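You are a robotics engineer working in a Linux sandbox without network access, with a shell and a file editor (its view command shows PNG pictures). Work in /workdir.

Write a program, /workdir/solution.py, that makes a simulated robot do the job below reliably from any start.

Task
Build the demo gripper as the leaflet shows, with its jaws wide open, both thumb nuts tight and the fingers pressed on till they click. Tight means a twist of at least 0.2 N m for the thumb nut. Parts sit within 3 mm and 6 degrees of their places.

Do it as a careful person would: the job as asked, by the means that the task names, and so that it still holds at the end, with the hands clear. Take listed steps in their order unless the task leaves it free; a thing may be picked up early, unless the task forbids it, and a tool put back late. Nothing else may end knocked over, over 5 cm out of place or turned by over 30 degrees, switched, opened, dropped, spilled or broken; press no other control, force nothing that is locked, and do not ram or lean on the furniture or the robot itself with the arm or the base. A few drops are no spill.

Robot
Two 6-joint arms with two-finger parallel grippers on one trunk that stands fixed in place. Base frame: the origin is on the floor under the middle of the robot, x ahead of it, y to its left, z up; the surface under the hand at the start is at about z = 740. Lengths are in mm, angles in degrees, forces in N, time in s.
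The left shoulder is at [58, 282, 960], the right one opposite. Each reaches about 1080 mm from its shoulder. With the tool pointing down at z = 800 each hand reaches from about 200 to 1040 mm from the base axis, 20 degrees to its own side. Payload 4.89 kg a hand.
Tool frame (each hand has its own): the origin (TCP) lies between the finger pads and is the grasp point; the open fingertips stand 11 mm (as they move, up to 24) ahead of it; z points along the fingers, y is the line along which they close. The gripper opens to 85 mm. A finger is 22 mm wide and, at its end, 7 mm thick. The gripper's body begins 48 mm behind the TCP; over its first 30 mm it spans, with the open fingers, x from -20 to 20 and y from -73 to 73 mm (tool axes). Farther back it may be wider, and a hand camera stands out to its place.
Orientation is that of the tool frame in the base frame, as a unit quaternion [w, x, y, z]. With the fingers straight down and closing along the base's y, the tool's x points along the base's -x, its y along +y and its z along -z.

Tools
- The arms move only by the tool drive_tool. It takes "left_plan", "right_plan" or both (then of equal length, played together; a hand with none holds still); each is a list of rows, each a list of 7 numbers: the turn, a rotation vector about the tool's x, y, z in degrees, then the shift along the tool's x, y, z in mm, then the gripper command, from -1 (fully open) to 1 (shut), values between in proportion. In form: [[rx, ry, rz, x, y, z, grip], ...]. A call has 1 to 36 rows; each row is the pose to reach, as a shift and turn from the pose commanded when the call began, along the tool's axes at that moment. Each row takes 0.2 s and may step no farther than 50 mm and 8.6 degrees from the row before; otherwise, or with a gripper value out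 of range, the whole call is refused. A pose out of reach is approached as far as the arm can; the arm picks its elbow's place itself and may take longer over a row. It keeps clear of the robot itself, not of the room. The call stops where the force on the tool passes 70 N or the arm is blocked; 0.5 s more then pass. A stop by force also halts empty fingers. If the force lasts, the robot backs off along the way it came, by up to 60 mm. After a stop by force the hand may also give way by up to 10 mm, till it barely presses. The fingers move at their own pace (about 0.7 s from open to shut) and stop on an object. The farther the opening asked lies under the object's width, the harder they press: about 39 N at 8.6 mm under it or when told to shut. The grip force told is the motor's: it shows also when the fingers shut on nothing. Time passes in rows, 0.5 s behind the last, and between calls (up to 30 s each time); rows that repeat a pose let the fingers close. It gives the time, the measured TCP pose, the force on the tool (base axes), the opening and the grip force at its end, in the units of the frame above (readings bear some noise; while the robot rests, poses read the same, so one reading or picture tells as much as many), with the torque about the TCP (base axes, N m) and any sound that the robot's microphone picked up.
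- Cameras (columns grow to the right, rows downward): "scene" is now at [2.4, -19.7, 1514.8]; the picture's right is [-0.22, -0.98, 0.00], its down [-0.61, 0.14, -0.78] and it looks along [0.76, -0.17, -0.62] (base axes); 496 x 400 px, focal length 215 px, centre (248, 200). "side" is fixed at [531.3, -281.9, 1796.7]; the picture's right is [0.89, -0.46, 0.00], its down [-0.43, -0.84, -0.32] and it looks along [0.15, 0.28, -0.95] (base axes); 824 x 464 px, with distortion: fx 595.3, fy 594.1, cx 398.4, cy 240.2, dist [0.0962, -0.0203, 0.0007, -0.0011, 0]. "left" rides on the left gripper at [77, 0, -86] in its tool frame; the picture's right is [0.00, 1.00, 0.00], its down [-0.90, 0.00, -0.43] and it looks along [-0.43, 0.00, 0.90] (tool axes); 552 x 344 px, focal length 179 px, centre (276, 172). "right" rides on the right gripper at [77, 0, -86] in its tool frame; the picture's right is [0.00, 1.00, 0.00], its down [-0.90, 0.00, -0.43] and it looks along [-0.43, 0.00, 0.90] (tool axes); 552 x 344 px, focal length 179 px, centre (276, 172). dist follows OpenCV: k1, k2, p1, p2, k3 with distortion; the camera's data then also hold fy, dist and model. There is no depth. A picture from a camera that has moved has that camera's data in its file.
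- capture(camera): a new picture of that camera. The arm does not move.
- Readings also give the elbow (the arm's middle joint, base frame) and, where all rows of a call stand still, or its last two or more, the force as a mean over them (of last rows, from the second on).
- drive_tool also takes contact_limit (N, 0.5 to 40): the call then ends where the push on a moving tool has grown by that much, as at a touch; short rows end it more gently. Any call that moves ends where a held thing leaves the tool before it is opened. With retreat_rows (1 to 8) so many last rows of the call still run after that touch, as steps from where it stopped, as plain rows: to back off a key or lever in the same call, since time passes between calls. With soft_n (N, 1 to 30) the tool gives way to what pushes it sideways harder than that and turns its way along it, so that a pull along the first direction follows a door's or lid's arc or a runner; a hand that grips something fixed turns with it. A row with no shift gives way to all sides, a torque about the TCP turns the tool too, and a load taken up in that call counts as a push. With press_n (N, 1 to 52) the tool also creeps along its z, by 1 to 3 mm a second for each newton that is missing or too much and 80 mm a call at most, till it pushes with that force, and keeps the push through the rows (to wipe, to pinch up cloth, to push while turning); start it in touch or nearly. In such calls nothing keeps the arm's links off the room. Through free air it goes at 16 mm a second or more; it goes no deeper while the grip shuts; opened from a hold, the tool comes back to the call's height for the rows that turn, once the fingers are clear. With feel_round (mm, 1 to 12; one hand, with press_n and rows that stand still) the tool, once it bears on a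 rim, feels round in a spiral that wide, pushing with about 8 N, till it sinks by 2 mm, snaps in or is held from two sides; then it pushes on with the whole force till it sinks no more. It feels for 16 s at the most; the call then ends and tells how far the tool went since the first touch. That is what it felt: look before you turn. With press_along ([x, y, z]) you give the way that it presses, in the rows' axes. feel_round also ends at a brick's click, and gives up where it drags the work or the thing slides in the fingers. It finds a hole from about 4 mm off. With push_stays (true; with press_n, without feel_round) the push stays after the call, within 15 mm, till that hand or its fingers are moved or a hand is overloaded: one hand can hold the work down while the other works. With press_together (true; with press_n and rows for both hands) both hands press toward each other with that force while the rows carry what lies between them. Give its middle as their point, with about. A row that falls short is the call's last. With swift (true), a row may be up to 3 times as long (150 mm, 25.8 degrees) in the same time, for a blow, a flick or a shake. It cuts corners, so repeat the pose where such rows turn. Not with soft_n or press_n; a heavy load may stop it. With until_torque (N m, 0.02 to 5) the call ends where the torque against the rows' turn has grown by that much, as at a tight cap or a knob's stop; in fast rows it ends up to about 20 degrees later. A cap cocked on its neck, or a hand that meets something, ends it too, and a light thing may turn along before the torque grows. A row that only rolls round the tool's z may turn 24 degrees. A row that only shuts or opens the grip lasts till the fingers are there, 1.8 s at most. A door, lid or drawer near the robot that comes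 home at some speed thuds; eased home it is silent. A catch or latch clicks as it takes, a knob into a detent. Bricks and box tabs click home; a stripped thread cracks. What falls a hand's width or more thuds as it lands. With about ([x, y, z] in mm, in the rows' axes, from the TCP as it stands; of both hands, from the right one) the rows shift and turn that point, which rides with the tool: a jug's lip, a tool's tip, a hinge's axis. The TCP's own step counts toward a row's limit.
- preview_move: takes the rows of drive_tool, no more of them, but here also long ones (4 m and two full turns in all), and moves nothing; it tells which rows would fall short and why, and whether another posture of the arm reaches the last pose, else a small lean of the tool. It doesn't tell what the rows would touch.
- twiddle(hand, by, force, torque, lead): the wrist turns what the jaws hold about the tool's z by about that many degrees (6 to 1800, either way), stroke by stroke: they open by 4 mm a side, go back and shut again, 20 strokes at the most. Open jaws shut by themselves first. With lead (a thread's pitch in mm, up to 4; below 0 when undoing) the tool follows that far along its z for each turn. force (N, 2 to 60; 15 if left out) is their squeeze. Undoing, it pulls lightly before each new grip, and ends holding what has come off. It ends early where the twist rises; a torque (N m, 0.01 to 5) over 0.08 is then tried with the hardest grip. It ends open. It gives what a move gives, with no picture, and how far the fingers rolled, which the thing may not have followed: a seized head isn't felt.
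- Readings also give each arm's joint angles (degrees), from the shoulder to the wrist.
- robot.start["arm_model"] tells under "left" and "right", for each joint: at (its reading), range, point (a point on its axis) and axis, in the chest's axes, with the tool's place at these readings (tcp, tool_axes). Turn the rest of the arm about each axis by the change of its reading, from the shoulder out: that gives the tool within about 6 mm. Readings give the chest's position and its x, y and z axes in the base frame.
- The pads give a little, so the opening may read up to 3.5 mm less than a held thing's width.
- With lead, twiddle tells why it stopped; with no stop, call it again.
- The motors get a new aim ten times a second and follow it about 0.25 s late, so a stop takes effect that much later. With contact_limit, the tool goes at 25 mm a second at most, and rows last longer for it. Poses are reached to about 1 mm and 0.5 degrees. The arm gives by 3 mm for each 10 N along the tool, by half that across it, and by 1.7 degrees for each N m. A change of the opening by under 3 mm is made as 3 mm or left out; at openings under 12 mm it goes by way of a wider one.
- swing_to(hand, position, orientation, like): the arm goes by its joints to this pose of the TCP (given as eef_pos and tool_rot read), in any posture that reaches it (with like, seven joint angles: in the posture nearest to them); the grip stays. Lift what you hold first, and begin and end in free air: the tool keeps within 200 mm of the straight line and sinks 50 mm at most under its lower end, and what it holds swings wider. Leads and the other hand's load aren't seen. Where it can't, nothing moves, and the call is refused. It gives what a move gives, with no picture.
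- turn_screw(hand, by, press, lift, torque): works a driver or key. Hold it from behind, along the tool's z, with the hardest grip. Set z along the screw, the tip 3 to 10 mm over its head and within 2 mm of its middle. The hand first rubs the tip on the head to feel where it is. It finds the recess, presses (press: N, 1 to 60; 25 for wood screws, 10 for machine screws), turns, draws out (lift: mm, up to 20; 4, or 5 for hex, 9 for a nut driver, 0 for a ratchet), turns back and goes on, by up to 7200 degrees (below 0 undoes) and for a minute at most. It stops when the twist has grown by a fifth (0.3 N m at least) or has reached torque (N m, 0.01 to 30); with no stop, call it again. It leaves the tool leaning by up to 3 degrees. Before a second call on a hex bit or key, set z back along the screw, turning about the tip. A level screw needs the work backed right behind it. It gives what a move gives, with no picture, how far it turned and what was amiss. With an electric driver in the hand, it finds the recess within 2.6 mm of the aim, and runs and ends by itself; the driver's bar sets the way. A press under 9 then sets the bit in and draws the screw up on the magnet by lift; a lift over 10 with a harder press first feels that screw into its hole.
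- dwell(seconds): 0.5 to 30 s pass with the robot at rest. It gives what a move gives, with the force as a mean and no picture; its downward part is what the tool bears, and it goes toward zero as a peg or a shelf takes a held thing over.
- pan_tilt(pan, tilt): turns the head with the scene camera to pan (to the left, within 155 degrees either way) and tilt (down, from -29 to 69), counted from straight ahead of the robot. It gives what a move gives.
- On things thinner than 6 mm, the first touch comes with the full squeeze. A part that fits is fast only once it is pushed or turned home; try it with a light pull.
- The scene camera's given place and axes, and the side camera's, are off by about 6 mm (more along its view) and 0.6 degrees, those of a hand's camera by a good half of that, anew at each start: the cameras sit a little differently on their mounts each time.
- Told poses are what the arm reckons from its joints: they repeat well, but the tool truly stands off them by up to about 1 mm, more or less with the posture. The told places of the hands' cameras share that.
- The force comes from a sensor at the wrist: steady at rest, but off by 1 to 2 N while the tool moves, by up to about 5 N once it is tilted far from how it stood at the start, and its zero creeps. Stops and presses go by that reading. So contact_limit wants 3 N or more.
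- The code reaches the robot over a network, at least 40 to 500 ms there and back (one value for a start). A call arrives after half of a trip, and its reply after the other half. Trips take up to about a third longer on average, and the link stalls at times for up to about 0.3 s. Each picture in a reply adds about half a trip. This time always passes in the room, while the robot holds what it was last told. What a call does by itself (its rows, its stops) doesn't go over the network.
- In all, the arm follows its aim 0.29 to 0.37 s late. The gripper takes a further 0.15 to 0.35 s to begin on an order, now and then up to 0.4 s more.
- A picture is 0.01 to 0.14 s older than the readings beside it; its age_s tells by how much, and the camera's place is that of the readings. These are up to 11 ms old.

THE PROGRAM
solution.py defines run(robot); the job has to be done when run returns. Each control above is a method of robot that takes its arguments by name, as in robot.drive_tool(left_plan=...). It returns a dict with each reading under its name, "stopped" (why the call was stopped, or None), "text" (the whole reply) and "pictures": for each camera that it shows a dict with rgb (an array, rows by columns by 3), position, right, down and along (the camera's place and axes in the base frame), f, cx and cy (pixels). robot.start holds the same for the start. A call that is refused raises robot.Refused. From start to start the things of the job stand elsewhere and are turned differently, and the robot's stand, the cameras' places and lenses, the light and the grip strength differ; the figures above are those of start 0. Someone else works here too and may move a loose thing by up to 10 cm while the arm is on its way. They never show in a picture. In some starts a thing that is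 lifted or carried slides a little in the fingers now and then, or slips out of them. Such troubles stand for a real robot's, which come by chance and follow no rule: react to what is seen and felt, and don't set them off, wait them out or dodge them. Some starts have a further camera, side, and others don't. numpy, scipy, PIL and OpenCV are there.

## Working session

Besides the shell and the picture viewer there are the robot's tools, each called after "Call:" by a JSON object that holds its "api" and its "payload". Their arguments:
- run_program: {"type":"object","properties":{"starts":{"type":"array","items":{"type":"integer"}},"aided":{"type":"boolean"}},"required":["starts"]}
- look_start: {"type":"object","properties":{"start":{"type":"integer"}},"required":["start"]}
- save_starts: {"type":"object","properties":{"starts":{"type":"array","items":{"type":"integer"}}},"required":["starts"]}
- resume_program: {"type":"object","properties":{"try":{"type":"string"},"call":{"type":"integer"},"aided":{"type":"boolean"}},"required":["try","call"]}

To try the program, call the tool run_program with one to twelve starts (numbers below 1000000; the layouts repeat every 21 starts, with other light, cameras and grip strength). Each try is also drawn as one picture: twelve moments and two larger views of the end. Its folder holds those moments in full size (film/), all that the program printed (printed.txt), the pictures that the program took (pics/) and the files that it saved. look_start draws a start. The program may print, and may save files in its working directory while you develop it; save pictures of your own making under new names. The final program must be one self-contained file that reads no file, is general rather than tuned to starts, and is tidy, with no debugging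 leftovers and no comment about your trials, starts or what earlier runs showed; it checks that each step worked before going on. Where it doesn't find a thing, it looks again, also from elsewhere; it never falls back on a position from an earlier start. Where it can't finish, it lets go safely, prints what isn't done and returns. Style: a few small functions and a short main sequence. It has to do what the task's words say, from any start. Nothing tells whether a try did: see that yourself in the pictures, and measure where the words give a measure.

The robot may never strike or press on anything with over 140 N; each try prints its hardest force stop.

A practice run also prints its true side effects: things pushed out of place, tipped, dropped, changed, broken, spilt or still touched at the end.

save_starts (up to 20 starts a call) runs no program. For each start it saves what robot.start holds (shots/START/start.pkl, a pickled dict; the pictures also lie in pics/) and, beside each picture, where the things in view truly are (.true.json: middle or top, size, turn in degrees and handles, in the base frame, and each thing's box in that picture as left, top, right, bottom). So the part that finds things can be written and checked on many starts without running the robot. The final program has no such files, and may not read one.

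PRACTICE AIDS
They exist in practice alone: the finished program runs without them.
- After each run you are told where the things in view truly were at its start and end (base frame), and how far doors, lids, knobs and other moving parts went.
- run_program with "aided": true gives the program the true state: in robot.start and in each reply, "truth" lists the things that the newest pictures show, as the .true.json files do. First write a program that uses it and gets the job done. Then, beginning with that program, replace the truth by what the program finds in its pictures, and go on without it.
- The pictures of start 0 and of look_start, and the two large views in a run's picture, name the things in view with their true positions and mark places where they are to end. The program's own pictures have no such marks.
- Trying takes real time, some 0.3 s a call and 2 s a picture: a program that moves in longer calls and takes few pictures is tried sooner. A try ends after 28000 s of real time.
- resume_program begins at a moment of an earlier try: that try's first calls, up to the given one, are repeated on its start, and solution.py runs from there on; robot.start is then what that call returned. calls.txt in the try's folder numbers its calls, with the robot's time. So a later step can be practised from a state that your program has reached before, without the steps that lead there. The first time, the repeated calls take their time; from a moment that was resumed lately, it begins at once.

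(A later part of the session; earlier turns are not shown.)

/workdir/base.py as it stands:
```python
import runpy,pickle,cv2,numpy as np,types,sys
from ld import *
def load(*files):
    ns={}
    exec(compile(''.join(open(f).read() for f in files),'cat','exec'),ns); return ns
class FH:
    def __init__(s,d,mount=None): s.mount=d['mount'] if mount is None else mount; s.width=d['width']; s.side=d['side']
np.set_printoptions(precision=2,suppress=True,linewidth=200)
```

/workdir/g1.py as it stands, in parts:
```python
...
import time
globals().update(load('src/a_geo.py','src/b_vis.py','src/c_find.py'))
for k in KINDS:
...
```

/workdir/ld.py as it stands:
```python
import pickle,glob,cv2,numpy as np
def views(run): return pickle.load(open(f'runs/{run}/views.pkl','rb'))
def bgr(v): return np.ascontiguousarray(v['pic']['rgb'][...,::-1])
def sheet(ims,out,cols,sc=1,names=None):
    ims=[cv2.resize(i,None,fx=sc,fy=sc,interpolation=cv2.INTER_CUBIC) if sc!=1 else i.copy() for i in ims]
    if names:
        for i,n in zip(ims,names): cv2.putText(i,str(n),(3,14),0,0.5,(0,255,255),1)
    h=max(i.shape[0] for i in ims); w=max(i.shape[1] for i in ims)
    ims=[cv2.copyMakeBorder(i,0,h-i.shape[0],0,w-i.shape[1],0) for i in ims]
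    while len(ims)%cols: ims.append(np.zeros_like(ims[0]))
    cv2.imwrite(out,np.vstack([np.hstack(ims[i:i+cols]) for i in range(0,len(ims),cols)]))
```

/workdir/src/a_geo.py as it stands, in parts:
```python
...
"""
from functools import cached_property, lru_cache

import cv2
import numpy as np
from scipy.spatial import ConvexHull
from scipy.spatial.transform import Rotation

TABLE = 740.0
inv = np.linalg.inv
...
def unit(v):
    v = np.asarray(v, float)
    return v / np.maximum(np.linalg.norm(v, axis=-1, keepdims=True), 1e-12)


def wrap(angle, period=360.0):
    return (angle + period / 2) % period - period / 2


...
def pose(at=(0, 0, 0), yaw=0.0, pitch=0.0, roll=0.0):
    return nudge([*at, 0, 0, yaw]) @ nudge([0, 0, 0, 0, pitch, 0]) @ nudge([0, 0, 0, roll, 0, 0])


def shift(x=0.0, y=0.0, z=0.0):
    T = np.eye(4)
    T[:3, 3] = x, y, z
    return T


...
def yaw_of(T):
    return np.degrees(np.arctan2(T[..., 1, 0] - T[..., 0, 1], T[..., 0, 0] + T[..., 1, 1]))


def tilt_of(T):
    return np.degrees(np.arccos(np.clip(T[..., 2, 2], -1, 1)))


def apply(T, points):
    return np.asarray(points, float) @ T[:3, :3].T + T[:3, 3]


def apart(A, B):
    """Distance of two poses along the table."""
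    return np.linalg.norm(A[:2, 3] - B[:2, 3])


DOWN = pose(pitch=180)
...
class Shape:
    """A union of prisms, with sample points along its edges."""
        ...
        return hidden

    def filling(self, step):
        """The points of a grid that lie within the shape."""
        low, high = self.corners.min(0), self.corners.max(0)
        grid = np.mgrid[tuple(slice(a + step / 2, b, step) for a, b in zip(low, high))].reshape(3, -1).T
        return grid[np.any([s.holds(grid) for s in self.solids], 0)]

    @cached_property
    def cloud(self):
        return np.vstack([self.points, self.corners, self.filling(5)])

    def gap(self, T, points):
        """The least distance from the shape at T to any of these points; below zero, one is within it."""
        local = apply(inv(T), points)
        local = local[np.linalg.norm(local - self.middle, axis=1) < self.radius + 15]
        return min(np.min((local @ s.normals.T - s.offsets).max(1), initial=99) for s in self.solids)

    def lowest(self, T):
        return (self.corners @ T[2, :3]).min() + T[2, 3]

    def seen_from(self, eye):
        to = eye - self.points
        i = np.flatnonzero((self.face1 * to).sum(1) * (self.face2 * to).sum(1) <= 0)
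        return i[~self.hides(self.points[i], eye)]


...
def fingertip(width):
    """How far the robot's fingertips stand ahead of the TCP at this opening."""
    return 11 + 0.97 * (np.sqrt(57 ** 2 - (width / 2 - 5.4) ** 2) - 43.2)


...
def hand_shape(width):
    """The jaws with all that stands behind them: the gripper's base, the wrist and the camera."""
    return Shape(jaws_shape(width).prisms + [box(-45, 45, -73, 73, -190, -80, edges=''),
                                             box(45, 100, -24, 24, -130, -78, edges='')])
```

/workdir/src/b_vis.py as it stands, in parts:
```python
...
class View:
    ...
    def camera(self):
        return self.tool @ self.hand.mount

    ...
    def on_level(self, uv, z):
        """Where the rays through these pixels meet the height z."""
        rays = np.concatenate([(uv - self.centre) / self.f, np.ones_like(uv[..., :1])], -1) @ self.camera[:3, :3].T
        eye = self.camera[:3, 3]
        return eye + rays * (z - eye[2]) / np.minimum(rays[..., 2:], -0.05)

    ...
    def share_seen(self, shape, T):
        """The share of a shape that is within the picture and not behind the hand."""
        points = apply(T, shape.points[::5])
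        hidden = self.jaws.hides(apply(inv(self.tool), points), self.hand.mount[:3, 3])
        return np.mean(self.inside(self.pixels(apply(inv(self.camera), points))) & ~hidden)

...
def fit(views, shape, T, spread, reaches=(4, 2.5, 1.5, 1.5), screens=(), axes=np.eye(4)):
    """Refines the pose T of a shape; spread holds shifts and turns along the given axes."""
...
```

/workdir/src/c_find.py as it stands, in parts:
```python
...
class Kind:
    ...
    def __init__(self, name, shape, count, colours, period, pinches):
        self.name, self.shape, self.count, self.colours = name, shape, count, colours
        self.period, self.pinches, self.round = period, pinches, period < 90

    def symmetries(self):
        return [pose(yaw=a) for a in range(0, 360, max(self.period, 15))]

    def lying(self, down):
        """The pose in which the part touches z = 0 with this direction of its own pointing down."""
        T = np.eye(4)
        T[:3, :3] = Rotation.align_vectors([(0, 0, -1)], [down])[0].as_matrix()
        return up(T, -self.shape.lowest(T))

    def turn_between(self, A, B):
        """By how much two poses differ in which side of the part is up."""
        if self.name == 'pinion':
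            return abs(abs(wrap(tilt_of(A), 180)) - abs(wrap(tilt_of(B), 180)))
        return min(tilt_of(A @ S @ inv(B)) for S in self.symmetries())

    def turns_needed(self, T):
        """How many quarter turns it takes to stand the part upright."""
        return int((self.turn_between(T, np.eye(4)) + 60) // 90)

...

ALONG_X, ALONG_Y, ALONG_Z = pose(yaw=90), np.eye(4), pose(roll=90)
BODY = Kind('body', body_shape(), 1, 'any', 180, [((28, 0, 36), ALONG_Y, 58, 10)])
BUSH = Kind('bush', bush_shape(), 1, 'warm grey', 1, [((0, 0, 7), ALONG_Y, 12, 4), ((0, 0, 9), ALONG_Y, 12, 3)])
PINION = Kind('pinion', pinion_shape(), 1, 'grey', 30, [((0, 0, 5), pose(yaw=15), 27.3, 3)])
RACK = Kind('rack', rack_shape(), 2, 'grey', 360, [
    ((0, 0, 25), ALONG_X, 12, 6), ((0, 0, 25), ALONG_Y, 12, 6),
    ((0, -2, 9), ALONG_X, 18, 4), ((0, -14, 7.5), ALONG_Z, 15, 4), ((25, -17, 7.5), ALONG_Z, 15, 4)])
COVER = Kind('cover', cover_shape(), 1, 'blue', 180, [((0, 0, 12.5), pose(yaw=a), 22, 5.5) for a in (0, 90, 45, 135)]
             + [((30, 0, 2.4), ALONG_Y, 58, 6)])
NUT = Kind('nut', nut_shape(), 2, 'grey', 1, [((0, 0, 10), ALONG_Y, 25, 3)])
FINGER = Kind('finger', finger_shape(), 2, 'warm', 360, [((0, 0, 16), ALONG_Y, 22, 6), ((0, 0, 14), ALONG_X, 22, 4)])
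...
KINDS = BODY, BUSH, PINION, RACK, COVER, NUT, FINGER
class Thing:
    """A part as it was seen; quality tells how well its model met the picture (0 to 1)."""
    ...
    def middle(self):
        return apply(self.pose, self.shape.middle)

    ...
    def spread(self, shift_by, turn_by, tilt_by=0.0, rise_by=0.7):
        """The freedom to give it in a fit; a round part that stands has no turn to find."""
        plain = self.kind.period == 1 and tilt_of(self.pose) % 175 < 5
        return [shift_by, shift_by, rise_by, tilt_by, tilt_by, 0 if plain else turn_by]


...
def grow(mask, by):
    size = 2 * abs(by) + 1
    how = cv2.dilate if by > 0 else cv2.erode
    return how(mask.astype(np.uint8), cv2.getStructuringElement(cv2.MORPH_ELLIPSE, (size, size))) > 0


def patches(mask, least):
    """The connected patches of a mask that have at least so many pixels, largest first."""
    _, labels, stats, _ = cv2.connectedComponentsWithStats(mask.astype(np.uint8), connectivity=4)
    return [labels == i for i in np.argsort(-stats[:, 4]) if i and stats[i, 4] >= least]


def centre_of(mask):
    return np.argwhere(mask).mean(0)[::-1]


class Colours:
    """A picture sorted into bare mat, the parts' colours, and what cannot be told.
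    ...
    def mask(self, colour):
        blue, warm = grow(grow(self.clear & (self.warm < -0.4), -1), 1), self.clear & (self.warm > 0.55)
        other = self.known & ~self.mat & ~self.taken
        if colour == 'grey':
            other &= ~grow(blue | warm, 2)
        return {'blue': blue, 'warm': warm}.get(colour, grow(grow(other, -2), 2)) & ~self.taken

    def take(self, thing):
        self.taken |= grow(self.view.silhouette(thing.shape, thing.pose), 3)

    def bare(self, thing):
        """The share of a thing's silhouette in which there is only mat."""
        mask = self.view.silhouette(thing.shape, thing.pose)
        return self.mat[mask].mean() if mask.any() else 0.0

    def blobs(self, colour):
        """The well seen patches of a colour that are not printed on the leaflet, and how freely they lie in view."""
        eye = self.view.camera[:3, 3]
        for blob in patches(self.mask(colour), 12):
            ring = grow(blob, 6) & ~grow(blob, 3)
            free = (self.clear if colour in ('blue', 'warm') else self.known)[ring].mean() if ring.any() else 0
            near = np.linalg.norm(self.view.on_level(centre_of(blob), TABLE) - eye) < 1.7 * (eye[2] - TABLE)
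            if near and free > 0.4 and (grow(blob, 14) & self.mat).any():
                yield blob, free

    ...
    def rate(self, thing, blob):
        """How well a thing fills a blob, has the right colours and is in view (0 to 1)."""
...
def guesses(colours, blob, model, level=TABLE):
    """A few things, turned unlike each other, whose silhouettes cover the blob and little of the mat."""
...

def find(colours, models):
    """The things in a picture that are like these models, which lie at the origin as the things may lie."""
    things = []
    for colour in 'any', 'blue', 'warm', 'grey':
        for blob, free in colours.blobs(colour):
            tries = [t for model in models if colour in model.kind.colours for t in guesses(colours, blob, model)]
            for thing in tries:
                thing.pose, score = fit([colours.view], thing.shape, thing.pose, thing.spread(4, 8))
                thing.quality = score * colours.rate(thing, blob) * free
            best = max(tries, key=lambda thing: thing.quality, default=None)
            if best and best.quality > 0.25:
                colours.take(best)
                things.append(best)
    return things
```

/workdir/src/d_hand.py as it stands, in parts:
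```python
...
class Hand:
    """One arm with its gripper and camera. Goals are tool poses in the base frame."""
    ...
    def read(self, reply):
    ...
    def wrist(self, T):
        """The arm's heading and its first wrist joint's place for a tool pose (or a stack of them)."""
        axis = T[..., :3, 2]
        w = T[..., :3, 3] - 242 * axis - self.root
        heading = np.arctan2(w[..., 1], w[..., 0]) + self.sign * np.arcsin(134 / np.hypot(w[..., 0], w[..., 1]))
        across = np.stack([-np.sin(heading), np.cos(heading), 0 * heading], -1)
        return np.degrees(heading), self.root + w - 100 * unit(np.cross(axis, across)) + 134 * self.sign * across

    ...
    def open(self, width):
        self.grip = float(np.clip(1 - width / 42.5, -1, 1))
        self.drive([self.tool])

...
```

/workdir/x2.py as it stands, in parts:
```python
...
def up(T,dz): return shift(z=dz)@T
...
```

```bash
cd /workdir && python3 - <<'E'
import re
s=open('src/a_geo.py').read()
s=s.replace("""from functools import cached_property, lru_cache
""","""from collections import namedtuple
from functools import cached_property, lru_cache
""")
s=s.replace("from scipy.spatial import ConvexHull\n","from scipy.spatial import ConvexHull, KDTree\n")
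s=s.replace("""        local = local[np.linalg.norm(local - self.middle, axis=1) < self.radius + 15]
        return min(np.min((local @ s.normals.T - s.offsets).max(1), initial=99) for s in self.solids)

    def lowest(self, T):
        return (self.corners @ T[2, :3]).min() + T[2, 3]
""","""        return min((s.normals @ local.T - s.offsets[:, None]).max(0).min(initial=99) for s in self.solids)

    def lowest(self, T):
        return (T[..., 2, :3] @ self.corners.T).min(-1) + T[..., 2, 3]
""")
open('src/a_geo.py','w').write(s)
s=open('src/c_find.py').read()
a=s.index('    @cached_property\n    def grasps'); b=s.index('ALONG_X, ALONG_Y')
s=s[:a]+'''    @cached_property
    def grasps(self):
        """For each pinch its width, the tool poses (part's frame) that touch nothing else of the part, and their costs."""
        groups = []
        for rank, (point, line, width, depth) in enumerate(self.pinches):
            poses, costs = [], []
            for lean, less, side in product(np.arange(0, 360, 7.5), (0, 1.5, 3), (0, 2, -2, 4, -4, 6, -6)):
                G = shift(*point) @ line @ pose(pitch=lean) @ shift(side, 0, depth - less - fingertip(width))
                if hand_shape(width + 1).gap(G, self.shape.cloud) > 0.4:
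                    flips = [G] if self.round else [G, G @ pose(yaw=180)]
                    poses += [self.symmetries @ flip for flip in flips]
                    costs += [rank + 2 * less + 2 * abs(side)] * len(flips) * len(self.symmetries)
            groups.append((width, np.vstack(poses), np.array(costs)))
        return groups


'''+s[b:]
s=s.replace("""        self.period, self.pinches, self.round = period, pinches, period < 90

    def symmetries(self):
        return [pose(yaw=a) for a in range(0, 360, max(self.period, 15))]
""","""        self.period, self.pinches, self.round = period, pinches, period < 90
        self.symmetries = np.array([pose(yaw=a) for a in range(0, 360, max(period, 15))])
""").replace("return min(tilt_of(A @ S @ inv(B)) for S in self.symmetries())","return tilt_of(A @ self.symmetries @ inv(B)).min()")
a=s.index('def find(colours')
s=s[:a]+'''def explain(sightings, models):
    """The thing that best explains a blob seen in one or more pictures; the models lie at the origin as it may lie."""
    tries = [thing for model in models for colours, blob in sightings for thing in guesses(colours, blob, model)]
    for thing in tries:
        thing.pose, score = fit([colours.view for colours, _ in sightings], thing.shape, thing.pose, thing.spread(4, 8))
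        thing.quality = score * np.mean([colours.rate(thing, blob) for colours, blob in sightings])
    return max(tries, key=lambda thing: thing.quality, default=None)


def find(colours, models):
    """All things in a picture that are like these models."""
    things = []
    for colour in 'any', 'blue', 'warm', 'grey':
        for blob, free in colours.blobs(colour):
            thing = explain([(colours, blob)], [model for model in models if colour in model.kind.colours])
            if thing and thing.quality * free > 0.25:
                thing.quality *= free
                colours.take(thing)
                things.append(thing)
    return things
'''
open('src/c_find.py','w').write(s)
s=open('src/a_geo.py').read()
s=s.replace("from functools import cached_property, lru_cache\n","from functools import cached_property, lru_cache\nfrom itertools import product\n")
open('src/a_geo.py','w').write(s)
E
cat > src/e_bench.py <<'E'


# ---------------------------------------------------------------- what is known about the table

class Bench:
    """The loose parts, the body with what is built on it (posed in its frame), and the outline of the mat."""

    def __init__(self):
        self.loose, self.built, self.body = [], [], None
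        self.shaken = set()
        self.mat = np.zeros((0, 2), np.float32)

    @property
    def things(self):
        return self.loose + [self.body] if self.body else self.loose

    @property
    def ceiling(self):
        return max([TABLE + 80] + [thing.cloud[:, 2].max() for thing in self.things]) + 12

    def of(self, kind):
        return [thing for thing in self.things if thing.kind is kind]

    def lacks(self, kind):
        """How many parts of a kind are neither built in nor known to be on the table."""
        return kind.count - sum(thing.kind is kind for thing in self.things + self.built)

    def cloud(self, without=None):
        return np.vstack([np.zeros((0, 3))] + [thing.cloud for thing in self.things if thing is not without])

    def models(self):
        """The parts still to be built in: upright, or in every rest if one of their kind may have fallen."""
        left = [kind for kind in KINDS[1:] if sum(part.kind is kind for part in self.built) < kind.count]
        return [Thing(kind, T) for kind in left for T in (kind.rests if kind in self.shaken else [np.eye(4)])]

    def assembly(self, without=None):
        parts = [Thing(BODY, np.eye(4))] + [part for part in self.built if part is not without]
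        return Shape([prism.moved(part.pose) for part in parts for prism in part.shape.prisms], 2)

    def note(self, view):
        """Takes in what a picture shows. Returns the picture's colours and the loose parts in it."""
        colours = Colours(view)
        floor = colours.floor[grow(colours.mat, -3)].astype(np.float32)
        floor = floor[np.linalg.norm(floor - view.camera[:2, 3], axis=1) < 1.3 * (view.camera[2, 3] - TABLE)]
        if len(floor):
            self.mat = cv2.convexHull(np.vstack([self.mat, floor]))[:, 0]
        self.note_body(colours)
        self.loose = [thing for thing in self.loose if colours.bare(thing) < 0.5]
        seen = find(colours, self.models())
        for thing in seen:
            rivals = [old for old in self.loose if np.linalg.norm(old.middle - thing.middle) < 14]
            if all(thing.quality > 0.7 * old.quality for old in rivals):
                self.loose = [old for old in self.loose if old not in rivals] + [thing]
        return colours, seen

    def note_body(self, colours):
        """Checks the body where it was, and searches the picture for it if it is not there."""
        body, view = self.body, colours.view
        if body and view.share_seen(body.shape, body.pose) > 0.6 and colours.is_near(body.middle):
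            self.refit_body(view)
            body.quality *= (1 - colours.bare(body)) ** 2
        if not body or body.quality < 0.5:
            shape = body.shape if body else BODY.shape
            for thing in find(colours, [Thing(BODY, pose(yaw=a), 0, shape) for a in ((0, 180) if self.built else (0,))]):
                if not self.body or thing.quality > self.body.quality:
                    self.body = thing
        if self.body:
            colours.take(self.body)

    def refit_body(self, view):
        """Corrects the body's pose by a picture. Returns whether it is seen where it was."""
        body = self.body
        T, body.quality = fit([view], body.shape, body.pose, body.spread(3, 2, rise_by=1.5), (6, 4, 2.5, 1.5, 1.5))
        if body.quality > 0.5:
            body.pose = T
        return body.quality > 0.5

    def measure(self, view, part, spread, starts=(np.eye(4),)):
        """Where a built-in part is seen (body's frame), and how well."""
        B, rest = self.body.pose, self.assembly(without=part)
        T, score = max((fit([view], part.shape, B @ part.pose @ start, spread, screens=[(rest, B)], axes=B)
                        for start in starts), key=lambda found: found[1])
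        return inv(B) @ T, score

    def margin(self, points):
        """How far within the mat each of these points is."""
        edges = ConvexHull(self.mat).equations
        return -(points[..., :2] @ edges[:, :2].T + edges[:, 2]).max(-1)

    def free_spots(self, part, hands, keep_off):
        """Places on the mat for a part, best first: near it, far from other things and well within a hand's reach."""
        spots = np.mgrid[500:1100:20, -700:700:20].reshape(2, -1).T
        others = KDTree(np.vstack([self.cloud(without=part), *keep_off])[:, :2])
        room = np.minimum(others.query(spots)[0], self.margin(spots)) - part.shape.radius
        above = np.array([pose((*spot, TABLE + 150)) @ DOWN for spot in spots])
        slack = np.max([hand.slack(above) for hand in hands], 0)
        cost = np.linalg.norm(spots - part.middle[:2], axis=1) - 2 * np.minimum(slack, 90) - 3 * np.minimum(room, 55)
        return [spots[i] for i in np.argsort(cost) if room[i] > 20 and slack[i] > 20]


# ---------------------------------------------------------------- planning

Move = namedtuple('Move', 'hand part grasp width target final', defaults=[False])
PICK_PLAY, RELEASE_PLAY = 14, 8


def stoop(T, width):
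    """The cost of leaning the tool as in T (a stack of poses); infinite where the hand would meet the table."""
    lowest = np.minimum(hand_shape(width).lowest(T), hand_shape(width + PICK_PLAY).lowest(T))
    lean = 180 - tilt_of(T)
    return np.where((lowest > TABLE + 1.2) & (lean < 70) & (abs(T[..., 2, 1]) < 0.2), (lean / 12) ** 2, np.inf)


def strain(hand, T):
    """The cost for the arm of the tool poses T; infinite where it could not take them or lift from there."""
    high = T.copy()
    high[..., 2, 3] = TABLE + 165
    slack, twist = np.minimum(hand.slack(T), hand.slack(high)), abs(hand.twist(T))
    possible = (slack > 8) & (twist < 165) & (hand.wrist(T)[1][..., 2] > TABLE + 80)
    return np.where(possible, twist / 60 + 100 / (abs(slack) + 10), np.inf)


def has_room(hand, T, widths, cloud):
    """Whether the hand, opened to each of these widths, and the forearm keep off the points of a cloud."""
    joint = hand.wrist(T)[1]
    arm = [apply(T, (0, 0, -242)), *(joint + d * unit(hand.root - joint) for d in (0, 60, 120, 180, 240))]
    near = cloud[np.linalg.norm(cloud - T[:3, 3], axis=1) < 220]
    return (all(hand_shape(width).gap(T, near) > 1.5 for width in widths)
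            and all(np.linalg.norm(cloud - point, axis=1).min(initial=99) > 70 for point in arm))


def plan(bench, hands, part, targets, straight=False):
    """The easiest move of a part to one of the targets, which all have the same side up; None if there is none."""
    options, cloud = [], bench.cloud(without=part)
    for hand, (width, G, costs) in product(hands if len(targets) else [], part.kind.grasps):
        keep = tilt_of(G) > (179 if straight else -1)
        G, costs = G[keep], costs[keep]
        costs = costs + stoop(part.pose @ G, width) + stoop(targets[0] @ G, width) + strain(hand, part.pose @ G)
        for i in np.argsort(costs)[:min(np.isfinite(costs).sum(), 150)]:
            placing = strain(hand, targets @ G[i])
            options.append((costs[i] + placing.min(), hand, G[i], width, placing))
    for cost, hand, grasp, width, placing in sorted(options, key=lambda option: option[0]):
        if np.isfinite(cost) and has_room(hand, part.pose @ grasp, (width, width + PICK_PLAY), cloud):
            for i in np.argsort(placing)[:min(np.isfinite(placing).sum(), 24)]:
                if has_room(hand, targets[i] @ grasp, (width, width + RELEASE_PLAY), cloud):
                    return Move(hand, part, grasp, width, targets[i])
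    return None


def places(bench, hands, part, rest, count, keep_off=()):
    """Poses in which a part could be laid down as in rest, on the best few free spots."""
    return np.array([pose((*spot, TABLE), yaw) @ rest @ shift(*-part.shape.middle * (1, 1, 0) * (tilt_of(rest) < 1))
                     for spot in bench.free_spots(part, hands, keep_off)[:count] for yaw in range(0, 360, 20)])


def plan_progress(bench, hands, part, seat):
    """The move to the seat, or for a fallen part the move that turns it a quarter towards upright."""
    kind, turns = part.kind, part.kind.turns_needed(part.pose)
    if not turns:
        move = plan(bench, hands, part, seat @ kind.symmetries, straight=True)
        return move and move._replace(final=True)
    moves = (plan(bench, hands, part, places(bench, hands, part, rest, 8))
             for rest in kind.rests if kind.turns_needed(rest) < turns)
    return next(filter(None, moves), None)


def plan_relay(bench, hands, part, seat):
    """A move that lays the part down as it lies now, where and so turned that the work on it can go on."""
    def serves(T):
        moved = Thing(part.kind, T)
        return plan_progress(bench.with_moved(part, moved), hands, moved, seat)

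    builders = [hand for hand in hands if reaches_body(hand, bench.body.pose)]
    spots = places(bench, builders, part, part.kind.lying(-part.pose[2, :3]), 6)
    while len(spots):
        move = plan(bench, hands, part, spots)
        if not move or serves(move.target):
            return move
        spots = spots[abs(wrap(yaw_of(spots @ inv(move.target)))) > 30]
    return None


def reaches_body(hand, B, spare=10):
    """Whether the hand reaches all seats of a body at B with the tool upright."""
    return all(hand.slack(B @ shift(x, y, 175) @ DOWN) > spare for x, y in ((-49, 0), (49, 0), (0, -37), (0, 37)))


def plan_slide(bench, hands):
    """The shortest slide that brings the body within a hand's reach: its target, its path and the parts on that."""
    body, best = bench.body, None
    foot = apply(body.pose, [(x, y, 0) for x in np.linspace(-75, 75, 16) for y in np.linspace(-50, 50, 11)])
    for way in sorted(product(range(-260, 261, 10), repeat=2), key=np.linalg.norm):
        target, length = shift(*way) @ body.pose, np.linalg.norm(way)
        if best and length > best[0]:
            break
        if any(reaches_body(hand, target, 25) for hand in hands) and bench.margin(foot[:, :2] + way).min() > 0:
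            path = np.vstack([foot + t * np.array([*way, 0]) for t in np.linspace(0, 1, 4)])
            tree = KDTree(path[:, :2])
            blockers = [part for part in bench.loose if tree.query(part.cloud[::5, :2])[0].min() < 18]
            if not best or length + 100 * len(blockers) < best[0]:
                best = length + 100 * len(blockers), target, path, blockers
    return best and best[1:]
E
python3 - <<'E'
s=open('/workdir/src/e_bench.py').read()
s=s.replace('''    def models(self):''','''    def with_moved(self, old, new):
        """The bench as it would be after a move."""
        other = copy(self)
        other.loose = [new if thing is old else thing for thing in self.loose]
        return other

    def models(self):''')
open('/workdir/src/e_bench.py','w').write(s)
s=open('/workdir/src/a_geo.py').read()
s=s.replace("from functools","from copy import copy\nfrom functools")
open('/workdir/src/a_geo.py','w').write(s)
s=open('/workdir/src/c_find.py').read()
s=s.replace('''        eye = self.view.camera[:3, 3]
        for blob in patches(self.mask(colour), 12):''','''        for blob in patches(self.mask(colour), 12):''')
s=s.replace('''            near = np.linalg.norm(self.view.on_level(centre_of(blob), TABLE) - eye) < 1.7 * (eye[2] - TABLE)
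''','''            near = self.is_near(self.view.on_level(centre_of(blob), TABLE))
''')
s=s.replace('''    def blobs(self, colour):''','''    def is_near(self, point):
        eye = self.view.camera[:3, 3]
        return np.linalg.norm(point - eye) < 1.7 * (eye[2] - TABLE)

    def blobs(self, colour):''')
open('/workdir/src/c_find.py','w').write(s)
E
cat > p1.py <<'E'
from base import *
import time,json,sys
globals().update(load('src/a_geo.py','src/b_vis.py','src/c_find.py','src/d_hand.py','src/e_bench.py'))
NAMES = {'gripper body':BODY,'flanged bush':BUSH,'pinion gear':PINION,'jaw rack':RACK,'gripper cover':COVER,'thumb nut':NUT,'gripper finger':FINGER}
class R: pass
def setup(s):
    R.start=pickle.load(open(f'shots/{s}/start.pkl','rb')); hands=[Hand(R,x) for x in('left','right')]
    th={}
    for f in glob.glob(f'shots/{s}/pics/*.true.json')+glob.glob(f'shots/{s+21}/pics/*.true.json'):
        for t in json.load(open(f))['things']:
            if t['name'] in NAMES: th[(t['name'],tuple(t['centre']))]=t
    b=Bench()
    for t in th.values():
        k=NAMES[t['name']]; T=pose((*t['centre'][:2],TABLE),t['yaw'])@shift(*{'rack':(-25,7),'finger':(-1.5,0)}.get(k.name,(0,0)))
        if any(apart(T,o.pose)<5 for o in b.things): continue
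        if k is BODY: b.body=Thing(k,T)
        else: b.loose.append(Thing(k,T))
    b.mat=np.array([(590,-520),(1050,-520),(1050,520),(590,520)],np.float32)
    return b,hands
SEATS=[(BUSH,shift(z=47)),(PINION,shift(z=49)),(RACK,pose((-49,0,45))),(RACK,pose((49,0,45),180)),(COVER,shift(z=60)),(NUT,shift(0,37.1,65)),(NUT,shift(0,-37.1,65)),(FINGER,pose((-49,0,65.5))),(FINGER,pose((49,0,65.5),180))]
def D(m): 
    a=m.part.pose@m.grasp; c=m.target@m.grasp
    return f"{m.hand.side[0]}{180-tilt_of(a):.0f}/{180-tilt_of(c):.0f}"
if __name__=='__main__':
  for s in range(21):
    b,hands=setup(s); t0=time.time(); out=[]
    if not b.body: print(s,'no body'); continue
    if not any(reaches_body(h,b.body.pose) for h in hands):
        target,path,bl=plan_slide(b,hands); m=plan(b,hands,b.body,target[None])
        out.append(f"slide {(target-b.body.pose)[:2,3]} {[x.kind.name for x in bl]} {m and D(m)}"); b.body.pose=target
    for k,S in SEATS:
        if b.of(k):
          for i in range(4):
            p=b.of(k)[-1]; seat=b.body.pose@S
            m=plan_progress(b,hands,p,seat) or plan_relay(b,hands,p,seat)
            if not m: out.append(k.name+' NONE'); b.loose.remove(p); break
            if m.final: out.append(m.hand.side[0]); b.loose.remove(p); break
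            out.append(f"{k.name}:{D(m)}:{apart(p.pose,m.target):.0f}"); p.pose=m.target
        else: out.append('-')
        b.built.append(Thing(k,S)); b.body.shape=b.assembly()
    print(s,' '.join(out),round(time.time()-t0,1),flush=True)
E
python3 p1.py
```

```text
0 bush:r15/15:199 r l r l l r r l r 10.4
1 slide [-40. -20.] [] r0/0 r r l r cover:l15/15:301 r r r r r 6.2
2 r r r r cover:l15/15:231 r r r r r 4.1
3 slide [-20. -40.] [] r0/0 r r r rack:l0/0:87 r r r r r finger:r0/0:27 r 4.2
4 r l l r l r r finger NONE r 3.5
5 l l r rack:l22/23:215 l l r l r r 4.1
6 r pinion:l0/0:123 r rack:r22/22:248 r rack:l0/0:179 r cover:l7/7:226 r r r r finger:l15/15:143 r 7.3
7 r l r l l r l r finger NONE 4.3
8 bush:l8/8:145 l l l l l nut:l15/15:229 l r finger:r0/0:240 l finger:r0/0:141 l 6.0
9 r r rack:l15/15:148 r rack:l0/0:118 r cover:l0/0:232 r r r r r 6.3
10 slide [-50. -20.] [] r8/8 r r r r l r r r r 5.0
11 l l l l l r l finger:l15/15:98 l l 4.9
12 slide [-70.  20.] [] l7/7 l l rack:r15/15:214 l l l l nut:r0/0:114 l finger:r0/0:38 l l 6.3
13 slide [-80. -40.] ['finger'] r7/7 r pinion:l0/0:297 r r r cover:l0/0:131 r r r finger NONE r 7.4
14 r pinion:l0/0:54 r r rack:l0/0:193 r cover:l8/7:277 r r r finger:r15/15:195 r r 6.1
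15 r l l rack:l0/0:156 r l r r finger:l15/15:266 l r 3.8
16 slide [-60.  20.] [] l7/7 l l l l cover:l22/23:163 l nut:r22/22:276 l r l finger:r0/0:137 l 4.1
17 l l l l l r r r finger:l8/8:102 l 3.4
18 l l rack:r30/30:288 l l cover:l15/15:248 l r l r r 3.7
19 l l l rack:l15/15:167 l cover:l7/7:117 l nut:r8/8:130 r r r r 5.8
20 slide [-40.  10.] [] l0/0 bush:l30/30:297 l l l l l nut:r8/8:299 l r finger:r30/30:268 l finger:r15/15:322 l 6.1
```

```bash
cd /workdir && cat > p2.py <<'E'
from p1 import *
for s in 4,7,13:
    b,hands=setup(s)
    print(s,'body',b.body.pose[:2,3],yaw_of(b.body.pose),[reaches_body(h,b.body.pose) for h in hands])
    for p in b.of(FINGER):
        print('  finger',p.pose[:2,3],yaw_of(p.pose))
        for h in hands:
            for w,G,c in FINGER.grasps:
                cc=c+stoop(p.pose@G,w)+strain(h,p.pose@G); i=cc.argmin()
                st=G[(tilt_of(G)>179)&(c==c.min())]
                print('     ',h.side,np.isfinite(cc).sum(),cc[i].round(1),180-tilt_of(G[i]),'straight',len(st),h.twist(p.pose@st),h.slack(up(p.pose@st,130)),[h.twist(b.body.pose@S@st) for k,S in SEATS[-2:]])
E
python3 p2.py
```

```text
4 body [799. -13.] -76.0 [True, True]
  finger [ 720.66 -267.68] 26.999999999999993
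      left 0 inf 180.0 straight 2 [  65.07 -114.93] [-47.43 -47.43] [array([-57.44, 122.56]), array([127.97, -52.03])]
      left 29 23.3 52.499999999999986 straight 0 [] [] [array([], dtype=float64), array([], dtype=float64)]
      right 567 0.9 0.0 straight 2 [  25.42 -154.58] [222.49 222.49] [array([-99.02,  80.98]), array([ 87.68, -92.32])]
      right 106 21.7 52.499999999999986 straight 0 [] [] [array([], dtype=float64), array([], dtype=float64)]
  finger [901.14   3.77] 55.0
      left 0 inf 180.0 straight 2 [  73.12 -106.88] [-32.51 -32.51] [array([-57.44, 122.56]), array([127.97, -52.03])]
      left 29 23.4 52.499999999999986 straight 0 [] [] [array([], dtype=float64), array([], dtype=float64)]
      right 231 5.0 15.0 straight 2 [  36.44 -143.56] [-35.83 -35.83] [array([-99.02,  80.98]), array([ 87.68, -92.32])]
      right 40 23.8 52.499999999999986 straight 0 [] [] [array([], dtype=float64), array([], dtype=float64)]
7 body [779. -72.] 153.0 [False, True]
  finger [902.86 -57.23] 125.00000000000001
      left 189 6.6 22.49999999999997 straight 2 [146.57 -33.43] [-62.2 -62.2] [array([178.61,  -1.39]), array([ -1.55, 178.45])]
      left 27 26.4 52.499999999999986 straight 0 [] [] [array([], dtype=float64), array([], dtype=float64)]
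      right 212 10.3 22.49999999999997 straight 2 [110.11 -69.89] [-11.94 -11.94] [array([139.17, -40.83]), array([-45.71, 134.29])]
      right 29 23.3 52.499999999999986 straight 0 [] [] [array([], dtype=float64), array([], dtype=float64)]
  finger [ 819.58 -228.51] -19.0
      left 149 9.1 30.0 straight 2 [  13.78 -166.22] [-91.99 -91.99] [array([178.61,  -1.39]), array([ -1.55, 178.45])]
      left 0 inf 180.0 straight 0 [] [] [array([], dtype=float64), array([], dtype=float64)]
      right 441 1.2 0.0 straight 2 [-23.3 156.7] [119.89 119.89] [array([139.17, -40.83]), array([-45.71, 134.29])]
      right 59 22.2 52.499999999999986 straight 0 [] [] [array([], dtype=float64), array([], dtype=float64)]
13 body [915. -68.] -118.00000000000001 [False, False]
  finger [627.21 -87.73] -58.00000000000001
      left 443 1.1 0.0 straight 2 [-26.31 153.69] [141.49 141.49] [array([-98.96,  81.04]), array([ 86.76, -93.24])]
      left 106 22.3 52.499999999999986 straight 0 [] [] [array([], dtype=float64), array([], dtype=float64)]
      right 662 1.7 0.0 straight 2 [-76.6 103.4] [242.46 242.46] [array([-134.24,   45.76]), array([  50.33, -129.67])]
      right 38 23.0 52.499999999999986 straight 0 [] [] [array([], dtype=float64), array([], dtype=float64)]
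  finger [ 850.48 -191.23] 171.0
      left 147 9.9 30.0 straight 2 [-158.99   21.01] [-92.46 -92.46] [array([-98.96,  81.04]), array([ 86.76, -93.24])]
      left 0 inf 180.0 straight 0 [] [] [array([], dtype=float64), array([], dtype=float64)]
      right 376 1.4 0.0 straight 2 [164.23 -15.77] [81.14 81.14] [array([-134.24,   45.76]), array([  50.33, -129.67])]
      right 53 22.2 52.499999999999986 straight 0 [] [] [array([], dtype=float64), array([], dtype=float64)]
```

```bash
cd /workdir && cat > p2.py <<'E'
from p1 import *
for s,n in (4,7),(7,8),(7,7):
    b,hands=setup(s)
    for k,S in SEATS[:n]: b.built.append(Thing(k,S))
    b.body.shape=b.assembly(); b.loose=b.of(FINGER)
    p=max(b.loose,key=lambda p:p.pose[0,3]); cloud=b.cloud(without=p)
    print(s,n)
    for h in hands:
        for w,G,c in FINGER.grasps:
            cc=c+stoop(p.pose@G,w)+strain(h,p.pose@G); seen=set()
            for i in np.argsort(cc):
                T=p.pose@G[i]; key=(round(tilt_of(T)),round(yaw_of(T@DOWN)/20))
                if np.isfinite(cc[i]) and key not in seen:
                    seen.add(key); print('  ',h.side,key,cc[i].round(1),[hand_shape(x).gap(T,cloud).round(1) for x in (w,w+14)],has_room(h,T,(),cloud) )
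    print(plan_relay(b,hands,p,b.body.pose@SEATS[n][1]) is not None)
E
python3 p2.py
```

```text
4 7
   left (128, 7) 23.4 [np.float64(-30.3), np.float64(-30.3)] True
   left (142, -2) 23.8 [np.float64(-20.0), np.float64(-19.8)] True
   left (135, -2) 24.1 [np.float64(-22.3), np.float64(-22.3)] True
   left (142, 7) 26.1 [np.float64(-20.0), np.float64(-19.8)] True
   left (135, 7) 26.4 [np.float64(-22.3), np.float64(-22.3)] True
   right (165, 3) 5.0 [np.float64(-5.8), np.float64(-5.8)] True
   right (158, 3) 5.7 [np.float64(-15.1), np.float64(-15.1)] True
   right (165, -6) 6.7 [np.float64(-5.8), np.float64(-5.8)] True
   right (158, -6) 7.4 [np.float64(-15.1), np.float64(-15.1)] True
   right (150, 3) 8.0 [np.float64(-19.9), np.float64(-19.9)] True
   right (150, -6) 9.7 [np.float64(-19.9), np.float64(-19.9)] True
   right (142, 3) 11.4 [np.float64(-20.0), np.float64(-19.8)] True
   right (142, -6) 12.9 [np.float64(-20.0), np.float64(-19.8)] True
   right (135, 3) 15.6 [np.float64(-20.0), np.float64(-20.0)] True
   right (135, -6) 17.1 [np.float64(-20.0), np.float64(-20.0)] True
   right (128, -6) 22.1 [np.float64(-29.9), np.float64(-29.9)] False
   right (128, 3) 38.6 [np.float64(-25.0), np.float64(-25.0)] False
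   right (128, 7) 23.8 [np.float64(-30.3), np.float64(-30.3)] False
   right (142, -2) 25.9 [np.float64(-20.0), np.float64(-19.8)] True
   right (135, -2) 25.9 [np.float64(-22.3), np.float64(-22.3)] True
   right (135, 7) 26.8 [np.float64(-22.3), np.float64(-22.3)] True
   right (142, 7) 26.8 [np.float64(-20.0), np.float64(-19.8)] True
   right (120, 7) 29.9 [np.float64(-34.5), np.float64(-34.5)] False
False
7 8
   left (158, -3) 6.6 [np.float64(-10.3), np.float64(-9.9)] True
   left (158, 6) 8.4 [np.float64(-10.3), np.float64(-9.9)] True
   left (150, -3) 8.4 [np.float64(-11.8), np.float64(-11.6)] True
   left (150, 6) 10.1 [np.float64(-11.8), np.float64(-11.6)] True
   left (142, -3) 11.5 [np.float64(-11.7), np.float64(-11.6)] True
   left (142, 6) 13.2 [np.float64(-11.7), np.float64(-11.6)] True
   left (135, -3) 15.7 [np.float64(-10.2), np.float64(-10.2)] True
   left (135, 6) 17.3 [np.float64(-10.2), np.float64(-10.2)] True
   left (128, 6) 22.3 [np.float64(-10.3), np.float64(-10.3)] True
   left (128, -3) 38.7 [np.float64(-10.3), np.float64(-10.3)] True
   left (128, -7) 26.4 [np.float64(-34.3), np.float64(-34.3)] False
   left (135, 2) 28.6 [np.float64(-40.7), np.float64(-40.7)] True
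   left (135, -7) 29.4 [np.float64(-40.7), np.float64(-40.7)] True
   left (120, -7) 39.3 [np.float64(-36.5), np.float64(-36.5)] False
   right (158, -3) 10.3 [np.float64(-10.3), np.float64(-9.9)] True
   right (158, 6) 10.8 [np.float64(-10.3), np.float64(-9.9)] True
   right (150, -3) 11.8 [np.float64(-11.8), np.float64(-11.6)] True
   right (150, 6) 12.2 [np.float64(-11.8), np.float64(-11.6)] True
   right (142, -3) 14.7 [np.float64(-11.7), np.float64(-11.6)] True
   right (142, 6) 15.1 [np.float64(-11.7), np.float64(-11.6)] True
   right (135, -3) 18.6 [np.float64(-10.2), np.float64(-10.2)] True
   right (135, 6) 18.9 [np.float64(-10.2), np.float64(-10.2)] True
   right (128, 6) 23.8 [np.float64(-10.3), np.float64(-10.3)] False
   right (120, 6) 29.9 [np.float64(-10.3), np.float64(-10.3)] False
   right (112, 6) 37.3 [np.float64(-8.9), np.float64(-8.9)] False
   right (128, -3) 41.5 [np.float64(-10.3), np.float64(-10.3)] True
   right (128, -7) 23.3 [np.float64(-34.3), np.float64(-34.3)] True
   right (142, 2) 23.8 [np.float64(-44.8), np.float64(-44.8)] True
   right (135, 2) 24.1 [np.float64(-40.7), np.float64(-40.7)] True
   right (142, -7) 26.0 [np.float64(-44.8), np.float64(-44.8)] True
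   right (135, -7) 26.2 [np.float64(-40.7), np.float64(-40.7)] True
False
7 7
   left (158, -3) 6.6 [np.float64(-10.3), np.float64(-9.9)] True
   left (158, 6) 8.4 [np.float64(-10.3), np.float64(-9.9)] True
   left (150, -3) 8.4 [np.float64(-11.8), np.float64(-11.6)] True
   left (150, 6) 10.1 [np.float64(-11.8), np.float64(-11.6)] True
   left (142, -3) 11.5 [np.float64(-11.7), np.float64(-11.6)] True
   left (142, 6) 13.2 [np.float64(-11.7), np.float64(-11.6)] True
   left (135, -3) 15.7 [np.float64(-10.2), np.float64(-10.2)] True
   left (135, 6) 17.3 [np.float64(-10.2), np.float64(-10.2)] True
   left (128, 6) 22.3 [np.float64(-10.3), np.float64(-10.3)] True
   left (128, -3) 38.7 [np.float64(-10.3), np.float64(-10.3)] True
   left (128, -7) 26.4 [np.float64(-25.0), np.float64(-25.0)] False
   left (135, 2) 28.6 [np.float64(-20.5), np.float64(-20.5)] True
   left (135, -7) 29.4 [np.float64(-20.5), np.float64(-20.5)] True
   left (120, -7) 39.3 [np.float64(-36.5), np.float64(-36.5)] False
   right (158, -3) 10.3 [np.float64(-10.3), np.float64(-9.9)] True
   right (158, 6) 10.8 [np.float64(-10.3), np.float64(-9.9)] True
   right (150, -3) 11.8 [np.float64(-11.8), np.float64(-11.6)] True
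   right (150, 6) 12.2 [np.float64(-11.8), np.float64(-11.6)] True
   right (142, -3) 14.7 [np.float64(-11.7), np.float64(-11.6)] True
   right (142, 6) 15.1 [np.float64(-11.7), np.float64(-11.6)] True
   right (135, -3) 18.6 [np.float64(-10.2), np.float64(-10.2)] True
   right (135, 6) 18.9 [np.float64(-10.2), np.float64(-10.2)] True
   right (128, 6) 23.8 [np.float64(-10.3), np.float64(-10.3)] True
   right (120, 6) 29.9 [np.float64(-10.3), np.float64(-10.3)] False
   right (112, 6) 37.3 [np.float64(-8.9), np.float64(-8.9)] False
   right (128, -3) 41.5 [np.float64(-10.3), np.float64(-10.3)] True
   right (128, -7) 23.3 [np.float64(-25.0), np.float64(-25.0)] True
   right (142, 2) 23.8 [np.float64(-12.4), np.float64(-12.4)] True
   right (135, 2) 24.1 [np.float64(-20.5), np.float64(-20.5)] True
   right (142, -7) 26.0 [np.float64(-12.4), np.float64(-12.4)] True
   right (135, -7) 26.2 [np.float64(-20.5), np.float64(-20.5)] True
False
```

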